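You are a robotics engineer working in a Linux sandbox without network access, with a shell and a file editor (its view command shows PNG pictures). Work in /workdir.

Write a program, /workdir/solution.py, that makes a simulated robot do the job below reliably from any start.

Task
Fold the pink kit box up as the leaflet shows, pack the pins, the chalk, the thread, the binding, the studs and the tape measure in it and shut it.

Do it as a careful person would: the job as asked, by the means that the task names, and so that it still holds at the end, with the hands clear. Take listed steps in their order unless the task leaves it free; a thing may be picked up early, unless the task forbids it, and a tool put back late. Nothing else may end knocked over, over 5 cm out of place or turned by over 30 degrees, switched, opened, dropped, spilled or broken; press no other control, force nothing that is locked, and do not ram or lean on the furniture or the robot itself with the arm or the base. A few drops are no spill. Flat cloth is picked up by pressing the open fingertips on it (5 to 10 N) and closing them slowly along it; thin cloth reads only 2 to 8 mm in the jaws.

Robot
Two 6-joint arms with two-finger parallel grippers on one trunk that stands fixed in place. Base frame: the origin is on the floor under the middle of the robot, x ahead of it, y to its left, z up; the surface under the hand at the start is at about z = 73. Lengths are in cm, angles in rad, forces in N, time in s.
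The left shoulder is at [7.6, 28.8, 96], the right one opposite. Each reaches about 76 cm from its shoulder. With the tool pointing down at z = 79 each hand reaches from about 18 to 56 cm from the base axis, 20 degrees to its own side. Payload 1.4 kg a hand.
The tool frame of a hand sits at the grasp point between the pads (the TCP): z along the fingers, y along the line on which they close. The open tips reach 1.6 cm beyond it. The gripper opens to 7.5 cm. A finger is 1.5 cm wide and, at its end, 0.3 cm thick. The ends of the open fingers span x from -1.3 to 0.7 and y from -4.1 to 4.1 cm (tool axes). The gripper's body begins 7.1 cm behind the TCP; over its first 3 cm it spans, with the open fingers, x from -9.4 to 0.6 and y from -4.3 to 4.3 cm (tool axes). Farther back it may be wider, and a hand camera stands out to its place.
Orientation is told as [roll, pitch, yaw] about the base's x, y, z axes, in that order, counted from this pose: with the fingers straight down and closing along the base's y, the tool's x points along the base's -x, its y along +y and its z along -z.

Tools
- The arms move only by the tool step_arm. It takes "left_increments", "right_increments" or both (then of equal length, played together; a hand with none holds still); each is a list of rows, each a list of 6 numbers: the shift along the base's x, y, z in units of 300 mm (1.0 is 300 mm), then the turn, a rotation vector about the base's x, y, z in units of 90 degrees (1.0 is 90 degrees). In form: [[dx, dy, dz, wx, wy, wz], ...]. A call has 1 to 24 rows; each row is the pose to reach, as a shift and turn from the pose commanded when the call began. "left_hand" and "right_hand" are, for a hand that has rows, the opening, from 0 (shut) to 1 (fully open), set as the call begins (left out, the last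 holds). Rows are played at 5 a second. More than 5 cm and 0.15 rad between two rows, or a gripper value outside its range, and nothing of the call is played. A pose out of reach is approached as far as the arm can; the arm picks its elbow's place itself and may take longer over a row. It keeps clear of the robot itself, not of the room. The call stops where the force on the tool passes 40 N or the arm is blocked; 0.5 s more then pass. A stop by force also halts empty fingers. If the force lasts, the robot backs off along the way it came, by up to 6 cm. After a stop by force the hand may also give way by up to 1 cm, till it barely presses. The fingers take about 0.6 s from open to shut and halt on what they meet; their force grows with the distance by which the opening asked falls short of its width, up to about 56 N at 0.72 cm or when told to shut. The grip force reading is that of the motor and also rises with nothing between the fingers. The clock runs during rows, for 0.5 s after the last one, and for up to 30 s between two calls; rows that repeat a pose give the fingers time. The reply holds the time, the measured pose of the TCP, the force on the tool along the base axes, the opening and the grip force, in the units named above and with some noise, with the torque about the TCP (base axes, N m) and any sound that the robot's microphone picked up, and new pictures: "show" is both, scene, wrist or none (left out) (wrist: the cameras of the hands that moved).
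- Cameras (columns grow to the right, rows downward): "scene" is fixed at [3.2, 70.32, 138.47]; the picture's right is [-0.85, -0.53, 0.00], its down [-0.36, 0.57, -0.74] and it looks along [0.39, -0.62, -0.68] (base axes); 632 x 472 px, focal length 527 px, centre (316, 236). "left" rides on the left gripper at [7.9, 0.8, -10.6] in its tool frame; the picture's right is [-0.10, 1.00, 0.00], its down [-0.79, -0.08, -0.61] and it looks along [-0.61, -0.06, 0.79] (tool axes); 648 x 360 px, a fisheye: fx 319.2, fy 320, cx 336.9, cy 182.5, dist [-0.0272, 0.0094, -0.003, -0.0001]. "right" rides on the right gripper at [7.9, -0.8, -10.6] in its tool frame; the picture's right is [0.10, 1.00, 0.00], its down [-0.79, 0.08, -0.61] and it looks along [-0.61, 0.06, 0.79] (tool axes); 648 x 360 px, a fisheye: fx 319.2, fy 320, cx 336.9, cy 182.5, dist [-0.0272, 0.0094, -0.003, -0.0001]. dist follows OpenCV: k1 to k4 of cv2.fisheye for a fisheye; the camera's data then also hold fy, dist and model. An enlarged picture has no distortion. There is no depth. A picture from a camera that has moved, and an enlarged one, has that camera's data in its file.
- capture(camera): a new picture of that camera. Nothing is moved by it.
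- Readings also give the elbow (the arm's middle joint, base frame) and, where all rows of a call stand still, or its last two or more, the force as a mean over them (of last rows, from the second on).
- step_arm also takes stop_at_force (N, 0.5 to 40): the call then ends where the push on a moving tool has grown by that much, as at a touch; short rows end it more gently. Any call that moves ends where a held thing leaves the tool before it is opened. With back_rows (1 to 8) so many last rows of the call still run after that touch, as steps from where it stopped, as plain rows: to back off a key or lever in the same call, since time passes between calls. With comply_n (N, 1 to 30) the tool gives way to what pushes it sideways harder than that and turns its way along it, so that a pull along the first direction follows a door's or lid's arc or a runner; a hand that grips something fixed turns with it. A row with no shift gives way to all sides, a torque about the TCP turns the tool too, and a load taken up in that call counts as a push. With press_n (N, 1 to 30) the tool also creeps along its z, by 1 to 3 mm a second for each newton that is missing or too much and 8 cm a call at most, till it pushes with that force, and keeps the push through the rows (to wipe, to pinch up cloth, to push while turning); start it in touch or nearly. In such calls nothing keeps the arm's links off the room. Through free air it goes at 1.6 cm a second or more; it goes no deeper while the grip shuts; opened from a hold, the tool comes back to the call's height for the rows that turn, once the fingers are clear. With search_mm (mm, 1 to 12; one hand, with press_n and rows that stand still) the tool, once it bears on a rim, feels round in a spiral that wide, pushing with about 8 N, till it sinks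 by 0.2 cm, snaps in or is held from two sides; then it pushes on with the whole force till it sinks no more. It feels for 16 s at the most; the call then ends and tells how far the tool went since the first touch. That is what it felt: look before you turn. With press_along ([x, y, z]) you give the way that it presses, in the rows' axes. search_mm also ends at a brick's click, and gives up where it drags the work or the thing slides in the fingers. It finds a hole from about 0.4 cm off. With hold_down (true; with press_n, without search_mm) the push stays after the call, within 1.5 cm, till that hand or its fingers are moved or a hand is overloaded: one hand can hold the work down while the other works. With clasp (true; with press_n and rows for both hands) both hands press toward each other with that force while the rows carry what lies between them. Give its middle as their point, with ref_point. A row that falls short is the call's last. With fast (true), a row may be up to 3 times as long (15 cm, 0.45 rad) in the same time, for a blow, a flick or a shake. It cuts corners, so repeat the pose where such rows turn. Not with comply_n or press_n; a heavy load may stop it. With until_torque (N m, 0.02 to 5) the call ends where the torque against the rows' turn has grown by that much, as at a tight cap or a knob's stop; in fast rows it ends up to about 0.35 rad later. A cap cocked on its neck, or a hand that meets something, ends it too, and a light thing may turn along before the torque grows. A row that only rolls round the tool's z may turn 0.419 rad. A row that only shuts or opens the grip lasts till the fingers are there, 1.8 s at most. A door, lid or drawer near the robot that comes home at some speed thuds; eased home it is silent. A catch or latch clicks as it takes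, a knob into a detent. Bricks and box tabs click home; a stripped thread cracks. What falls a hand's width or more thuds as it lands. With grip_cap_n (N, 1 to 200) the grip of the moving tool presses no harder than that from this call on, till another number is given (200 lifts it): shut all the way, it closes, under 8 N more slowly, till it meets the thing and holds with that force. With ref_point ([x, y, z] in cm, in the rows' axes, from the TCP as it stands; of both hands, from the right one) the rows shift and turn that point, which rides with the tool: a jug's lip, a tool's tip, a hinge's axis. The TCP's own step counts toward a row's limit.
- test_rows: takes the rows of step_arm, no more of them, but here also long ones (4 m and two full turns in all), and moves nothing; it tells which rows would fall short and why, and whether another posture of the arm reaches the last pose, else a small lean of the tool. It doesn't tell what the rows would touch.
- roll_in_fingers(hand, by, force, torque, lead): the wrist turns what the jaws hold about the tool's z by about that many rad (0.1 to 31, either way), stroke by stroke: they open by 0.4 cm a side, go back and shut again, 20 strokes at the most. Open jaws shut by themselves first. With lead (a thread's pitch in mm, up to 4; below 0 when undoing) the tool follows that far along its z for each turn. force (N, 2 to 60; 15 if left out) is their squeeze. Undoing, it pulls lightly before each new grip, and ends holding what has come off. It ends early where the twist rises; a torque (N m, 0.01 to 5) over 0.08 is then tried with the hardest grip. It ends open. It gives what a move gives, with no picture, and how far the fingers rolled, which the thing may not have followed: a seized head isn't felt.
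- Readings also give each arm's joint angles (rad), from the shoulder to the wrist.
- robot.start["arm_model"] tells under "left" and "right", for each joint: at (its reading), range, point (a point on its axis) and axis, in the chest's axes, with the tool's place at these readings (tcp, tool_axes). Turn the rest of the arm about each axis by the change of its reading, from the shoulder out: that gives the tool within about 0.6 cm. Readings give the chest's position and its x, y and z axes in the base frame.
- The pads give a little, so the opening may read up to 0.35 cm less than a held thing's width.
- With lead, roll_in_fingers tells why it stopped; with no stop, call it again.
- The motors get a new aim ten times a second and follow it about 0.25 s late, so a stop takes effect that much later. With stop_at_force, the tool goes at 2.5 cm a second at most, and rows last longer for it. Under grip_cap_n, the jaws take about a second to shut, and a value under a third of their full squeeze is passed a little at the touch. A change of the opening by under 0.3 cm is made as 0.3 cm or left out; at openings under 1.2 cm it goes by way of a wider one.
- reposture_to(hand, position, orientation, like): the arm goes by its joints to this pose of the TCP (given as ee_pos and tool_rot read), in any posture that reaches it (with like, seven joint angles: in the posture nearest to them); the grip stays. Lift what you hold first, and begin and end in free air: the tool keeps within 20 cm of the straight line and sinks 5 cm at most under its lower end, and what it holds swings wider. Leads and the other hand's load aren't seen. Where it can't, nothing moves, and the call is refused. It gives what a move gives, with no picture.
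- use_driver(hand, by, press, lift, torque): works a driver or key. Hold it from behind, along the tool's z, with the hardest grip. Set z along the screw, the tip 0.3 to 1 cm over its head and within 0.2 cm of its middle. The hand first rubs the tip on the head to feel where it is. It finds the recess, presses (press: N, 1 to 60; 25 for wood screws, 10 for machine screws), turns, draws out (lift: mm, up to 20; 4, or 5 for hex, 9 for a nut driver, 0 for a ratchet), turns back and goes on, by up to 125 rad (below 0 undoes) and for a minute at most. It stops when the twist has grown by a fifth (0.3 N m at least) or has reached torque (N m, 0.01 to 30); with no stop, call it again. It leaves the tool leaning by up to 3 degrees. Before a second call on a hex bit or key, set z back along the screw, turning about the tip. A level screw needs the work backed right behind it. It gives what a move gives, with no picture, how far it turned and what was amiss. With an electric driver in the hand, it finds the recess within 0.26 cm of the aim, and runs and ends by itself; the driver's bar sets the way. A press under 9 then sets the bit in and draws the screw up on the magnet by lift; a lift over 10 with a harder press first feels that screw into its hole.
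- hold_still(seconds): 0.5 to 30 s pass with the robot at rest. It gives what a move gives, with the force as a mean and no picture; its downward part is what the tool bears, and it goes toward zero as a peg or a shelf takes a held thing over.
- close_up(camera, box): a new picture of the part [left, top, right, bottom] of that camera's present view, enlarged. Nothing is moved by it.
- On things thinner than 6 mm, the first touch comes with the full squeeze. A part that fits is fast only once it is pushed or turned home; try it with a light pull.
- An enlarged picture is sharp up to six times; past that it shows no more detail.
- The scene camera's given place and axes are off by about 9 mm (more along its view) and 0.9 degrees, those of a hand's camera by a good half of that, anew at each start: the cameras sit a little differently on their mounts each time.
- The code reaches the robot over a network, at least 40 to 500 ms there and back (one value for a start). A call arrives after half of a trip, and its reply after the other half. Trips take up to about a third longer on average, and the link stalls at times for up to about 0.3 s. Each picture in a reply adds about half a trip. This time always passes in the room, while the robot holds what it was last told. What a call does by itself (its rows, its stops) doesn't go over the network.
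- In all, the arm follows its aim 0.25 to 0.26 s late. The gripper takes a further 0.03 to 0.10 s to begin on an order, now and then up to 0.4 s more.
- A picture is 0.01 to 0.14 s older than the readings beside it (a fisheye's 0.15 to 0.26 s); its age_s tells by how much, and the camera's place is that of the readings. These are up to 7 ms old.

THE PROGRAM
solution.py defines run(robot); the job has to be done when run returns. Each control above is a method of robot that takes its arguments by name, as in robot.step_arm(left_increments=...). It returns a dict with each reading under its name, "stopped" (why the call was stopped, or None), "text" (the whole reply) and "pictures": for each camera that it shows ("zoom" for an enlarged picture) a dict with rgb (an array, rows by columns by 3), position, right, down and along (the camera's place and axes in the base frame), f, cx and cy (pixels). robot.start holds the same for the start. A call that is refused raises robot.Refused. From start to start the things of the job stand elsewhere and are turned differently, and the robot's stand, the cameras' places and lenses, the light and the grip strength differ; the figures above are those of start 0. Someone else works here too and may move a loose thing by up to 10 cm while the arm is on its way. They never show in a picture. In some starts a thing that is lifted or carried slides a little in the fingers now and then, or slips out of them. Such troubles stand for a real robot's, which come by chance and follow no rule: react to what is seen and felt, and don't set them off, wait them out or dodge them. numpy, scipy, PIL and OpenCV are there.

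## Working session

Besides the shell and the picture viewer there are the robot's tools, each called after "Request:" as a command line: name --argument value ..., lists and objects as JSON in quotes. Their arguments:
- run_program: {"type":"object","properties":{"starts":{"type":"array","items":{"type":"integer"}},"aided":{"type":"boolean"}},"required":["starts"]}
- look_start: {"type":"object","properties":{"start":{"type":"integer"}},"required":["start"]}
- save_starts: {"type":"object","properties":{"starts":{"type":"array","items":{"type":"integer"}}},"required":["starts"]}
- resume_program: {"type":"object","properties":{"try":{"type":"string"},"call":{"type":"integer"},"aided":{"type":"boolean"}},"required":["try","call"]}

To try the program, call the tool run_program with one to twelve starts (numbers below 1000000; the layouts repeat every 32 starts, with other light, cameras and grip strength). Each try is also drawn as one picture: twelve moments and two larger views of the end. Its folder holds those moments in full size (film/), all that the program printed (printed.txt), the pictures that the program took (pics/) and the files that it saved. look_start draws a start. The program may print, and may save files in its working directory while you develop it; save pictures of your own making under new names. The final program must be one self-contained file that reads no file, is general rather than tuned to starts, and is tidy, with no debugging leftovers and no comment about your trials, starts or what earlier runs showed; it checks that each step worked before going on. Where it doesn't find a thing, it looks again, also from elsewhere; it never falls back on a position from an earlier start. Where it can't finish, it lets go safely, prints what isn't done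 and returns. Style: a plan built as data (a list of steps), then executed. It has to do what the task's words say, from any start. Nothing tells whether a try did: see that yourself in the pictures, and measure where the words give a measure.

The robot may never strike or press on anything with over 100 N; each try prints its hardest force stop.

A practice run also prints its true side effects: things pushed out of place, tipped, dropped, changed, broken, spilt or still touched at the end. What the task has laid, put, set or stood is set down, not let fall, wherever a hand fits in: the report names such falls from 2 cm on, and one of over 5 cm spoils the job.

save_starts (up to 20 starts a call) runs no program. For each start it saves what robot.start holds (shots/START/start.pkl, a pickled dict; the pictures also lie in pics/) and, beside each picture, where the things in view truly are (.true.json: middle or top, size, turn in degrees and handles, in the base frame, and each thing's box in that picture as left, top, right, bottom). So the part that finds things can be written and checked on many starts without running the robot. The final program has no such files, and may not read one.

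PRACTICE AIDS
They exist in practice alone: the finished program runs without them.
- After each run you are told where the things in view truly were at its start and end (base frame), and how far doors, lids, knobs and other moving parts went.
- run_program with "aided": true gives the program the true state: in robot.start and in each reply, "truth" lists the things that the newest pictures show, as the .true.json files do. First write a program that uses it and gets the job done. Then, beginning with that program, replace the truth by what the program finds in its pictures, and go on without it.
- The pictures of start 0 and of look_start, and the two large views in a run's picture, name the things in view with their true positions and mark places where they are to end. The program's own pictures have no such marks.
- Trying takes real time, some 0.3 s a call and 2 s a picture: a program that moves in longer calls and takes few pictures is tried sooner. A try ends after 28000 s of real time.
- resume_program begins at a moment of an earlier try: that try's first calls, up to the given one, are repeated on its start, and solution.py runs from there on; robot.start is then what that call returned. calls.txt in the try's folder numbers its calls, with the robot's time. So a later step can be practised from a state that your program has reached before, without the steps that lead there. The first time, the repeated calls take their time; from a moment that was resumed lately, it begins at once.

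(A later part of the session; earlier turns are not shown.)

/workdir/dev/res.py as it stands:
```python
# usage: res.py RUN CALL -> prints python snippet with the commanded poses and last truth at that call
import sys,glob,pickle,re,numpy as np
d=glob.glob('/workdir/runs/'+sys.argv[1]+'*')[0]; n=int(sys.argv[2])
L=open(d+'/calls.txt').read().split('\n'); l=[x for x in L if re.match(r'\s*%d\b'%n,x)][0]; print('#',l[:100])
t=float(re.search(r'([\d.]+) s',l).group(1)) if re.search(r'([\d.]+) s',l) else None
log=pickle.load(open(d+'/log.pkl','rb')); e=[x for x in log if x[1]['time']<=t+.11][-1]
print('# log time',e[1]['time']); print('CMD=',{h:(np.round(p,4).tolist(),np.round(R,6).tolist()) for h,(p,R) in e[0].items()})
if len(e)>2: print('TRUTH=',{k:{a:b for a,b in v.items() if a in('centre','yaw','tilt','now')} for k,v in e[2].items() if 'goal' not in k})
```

```bash
cd /workdir; wc -l dev/*.py; cat dev/go.sh dev/mk.sh
```

```text
   10 dev/_e.py
   19 dev/dry.py
   13 dev/e1.py
   15 dev/e10.py
    4 dev/e11.py
   12 dev/e12.py
   15 dev/e13.py
    7 dev/e14.py
    8 dev/e15.py
   17 dev/e16.py
   11 dev/e17.py
   11 dev/e18.py
   10 dev/e19.py
   15 dev/e2.py
    5 dev/e20.py
    7 dev/e21.py
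   13 dev/e22.py
    5 dev/e23.py
    7 dev/e24.py
    5 dev/e25.py
   17 dev/e3.py
    8 dev/e4.py
   16 dev/e5.py
   12 dev/e6.py
   17 dev/e7.py
    8 dev/e8.py
    6 dev/e9.py
  421 dev/lib.py
  245 dev/lib_old.py
   15 dev/r1.py
    8 dev/r2.py
   33 dev/r3.py
   13 dev/r4.py
    8 dev/res.py
    7 dev/t1.py
   17 dev/t2.py
   25 dev/t3.py
   27 dev/t4.py
   37 dev/t5.py
   11 dev/t6.py
    8 dev/t_ik.py
   16 dev/tile.py
   27 dev/vis.py
 1211 total
#!/bin/bash
# go.sh RUN CALL body.py : builds a resume experiment
cd /workdir; (python3 dev/res.py $1 $2; echo "def begin(g): g.truth={**TRUTH,**g.truth}; wake(g,CMD)"; cat dev/$3) > dev/_e.py; dev/mk.sh _e.py; python3 dev/dry.py $1 $2 | grep -i "limit\|quit\|error\|no way\|margin\|holder\|cpu" | cut -c1-200
#!/bin/bash
cd /workdir/dev; cat lib.py "$@" > ../solution.py
```

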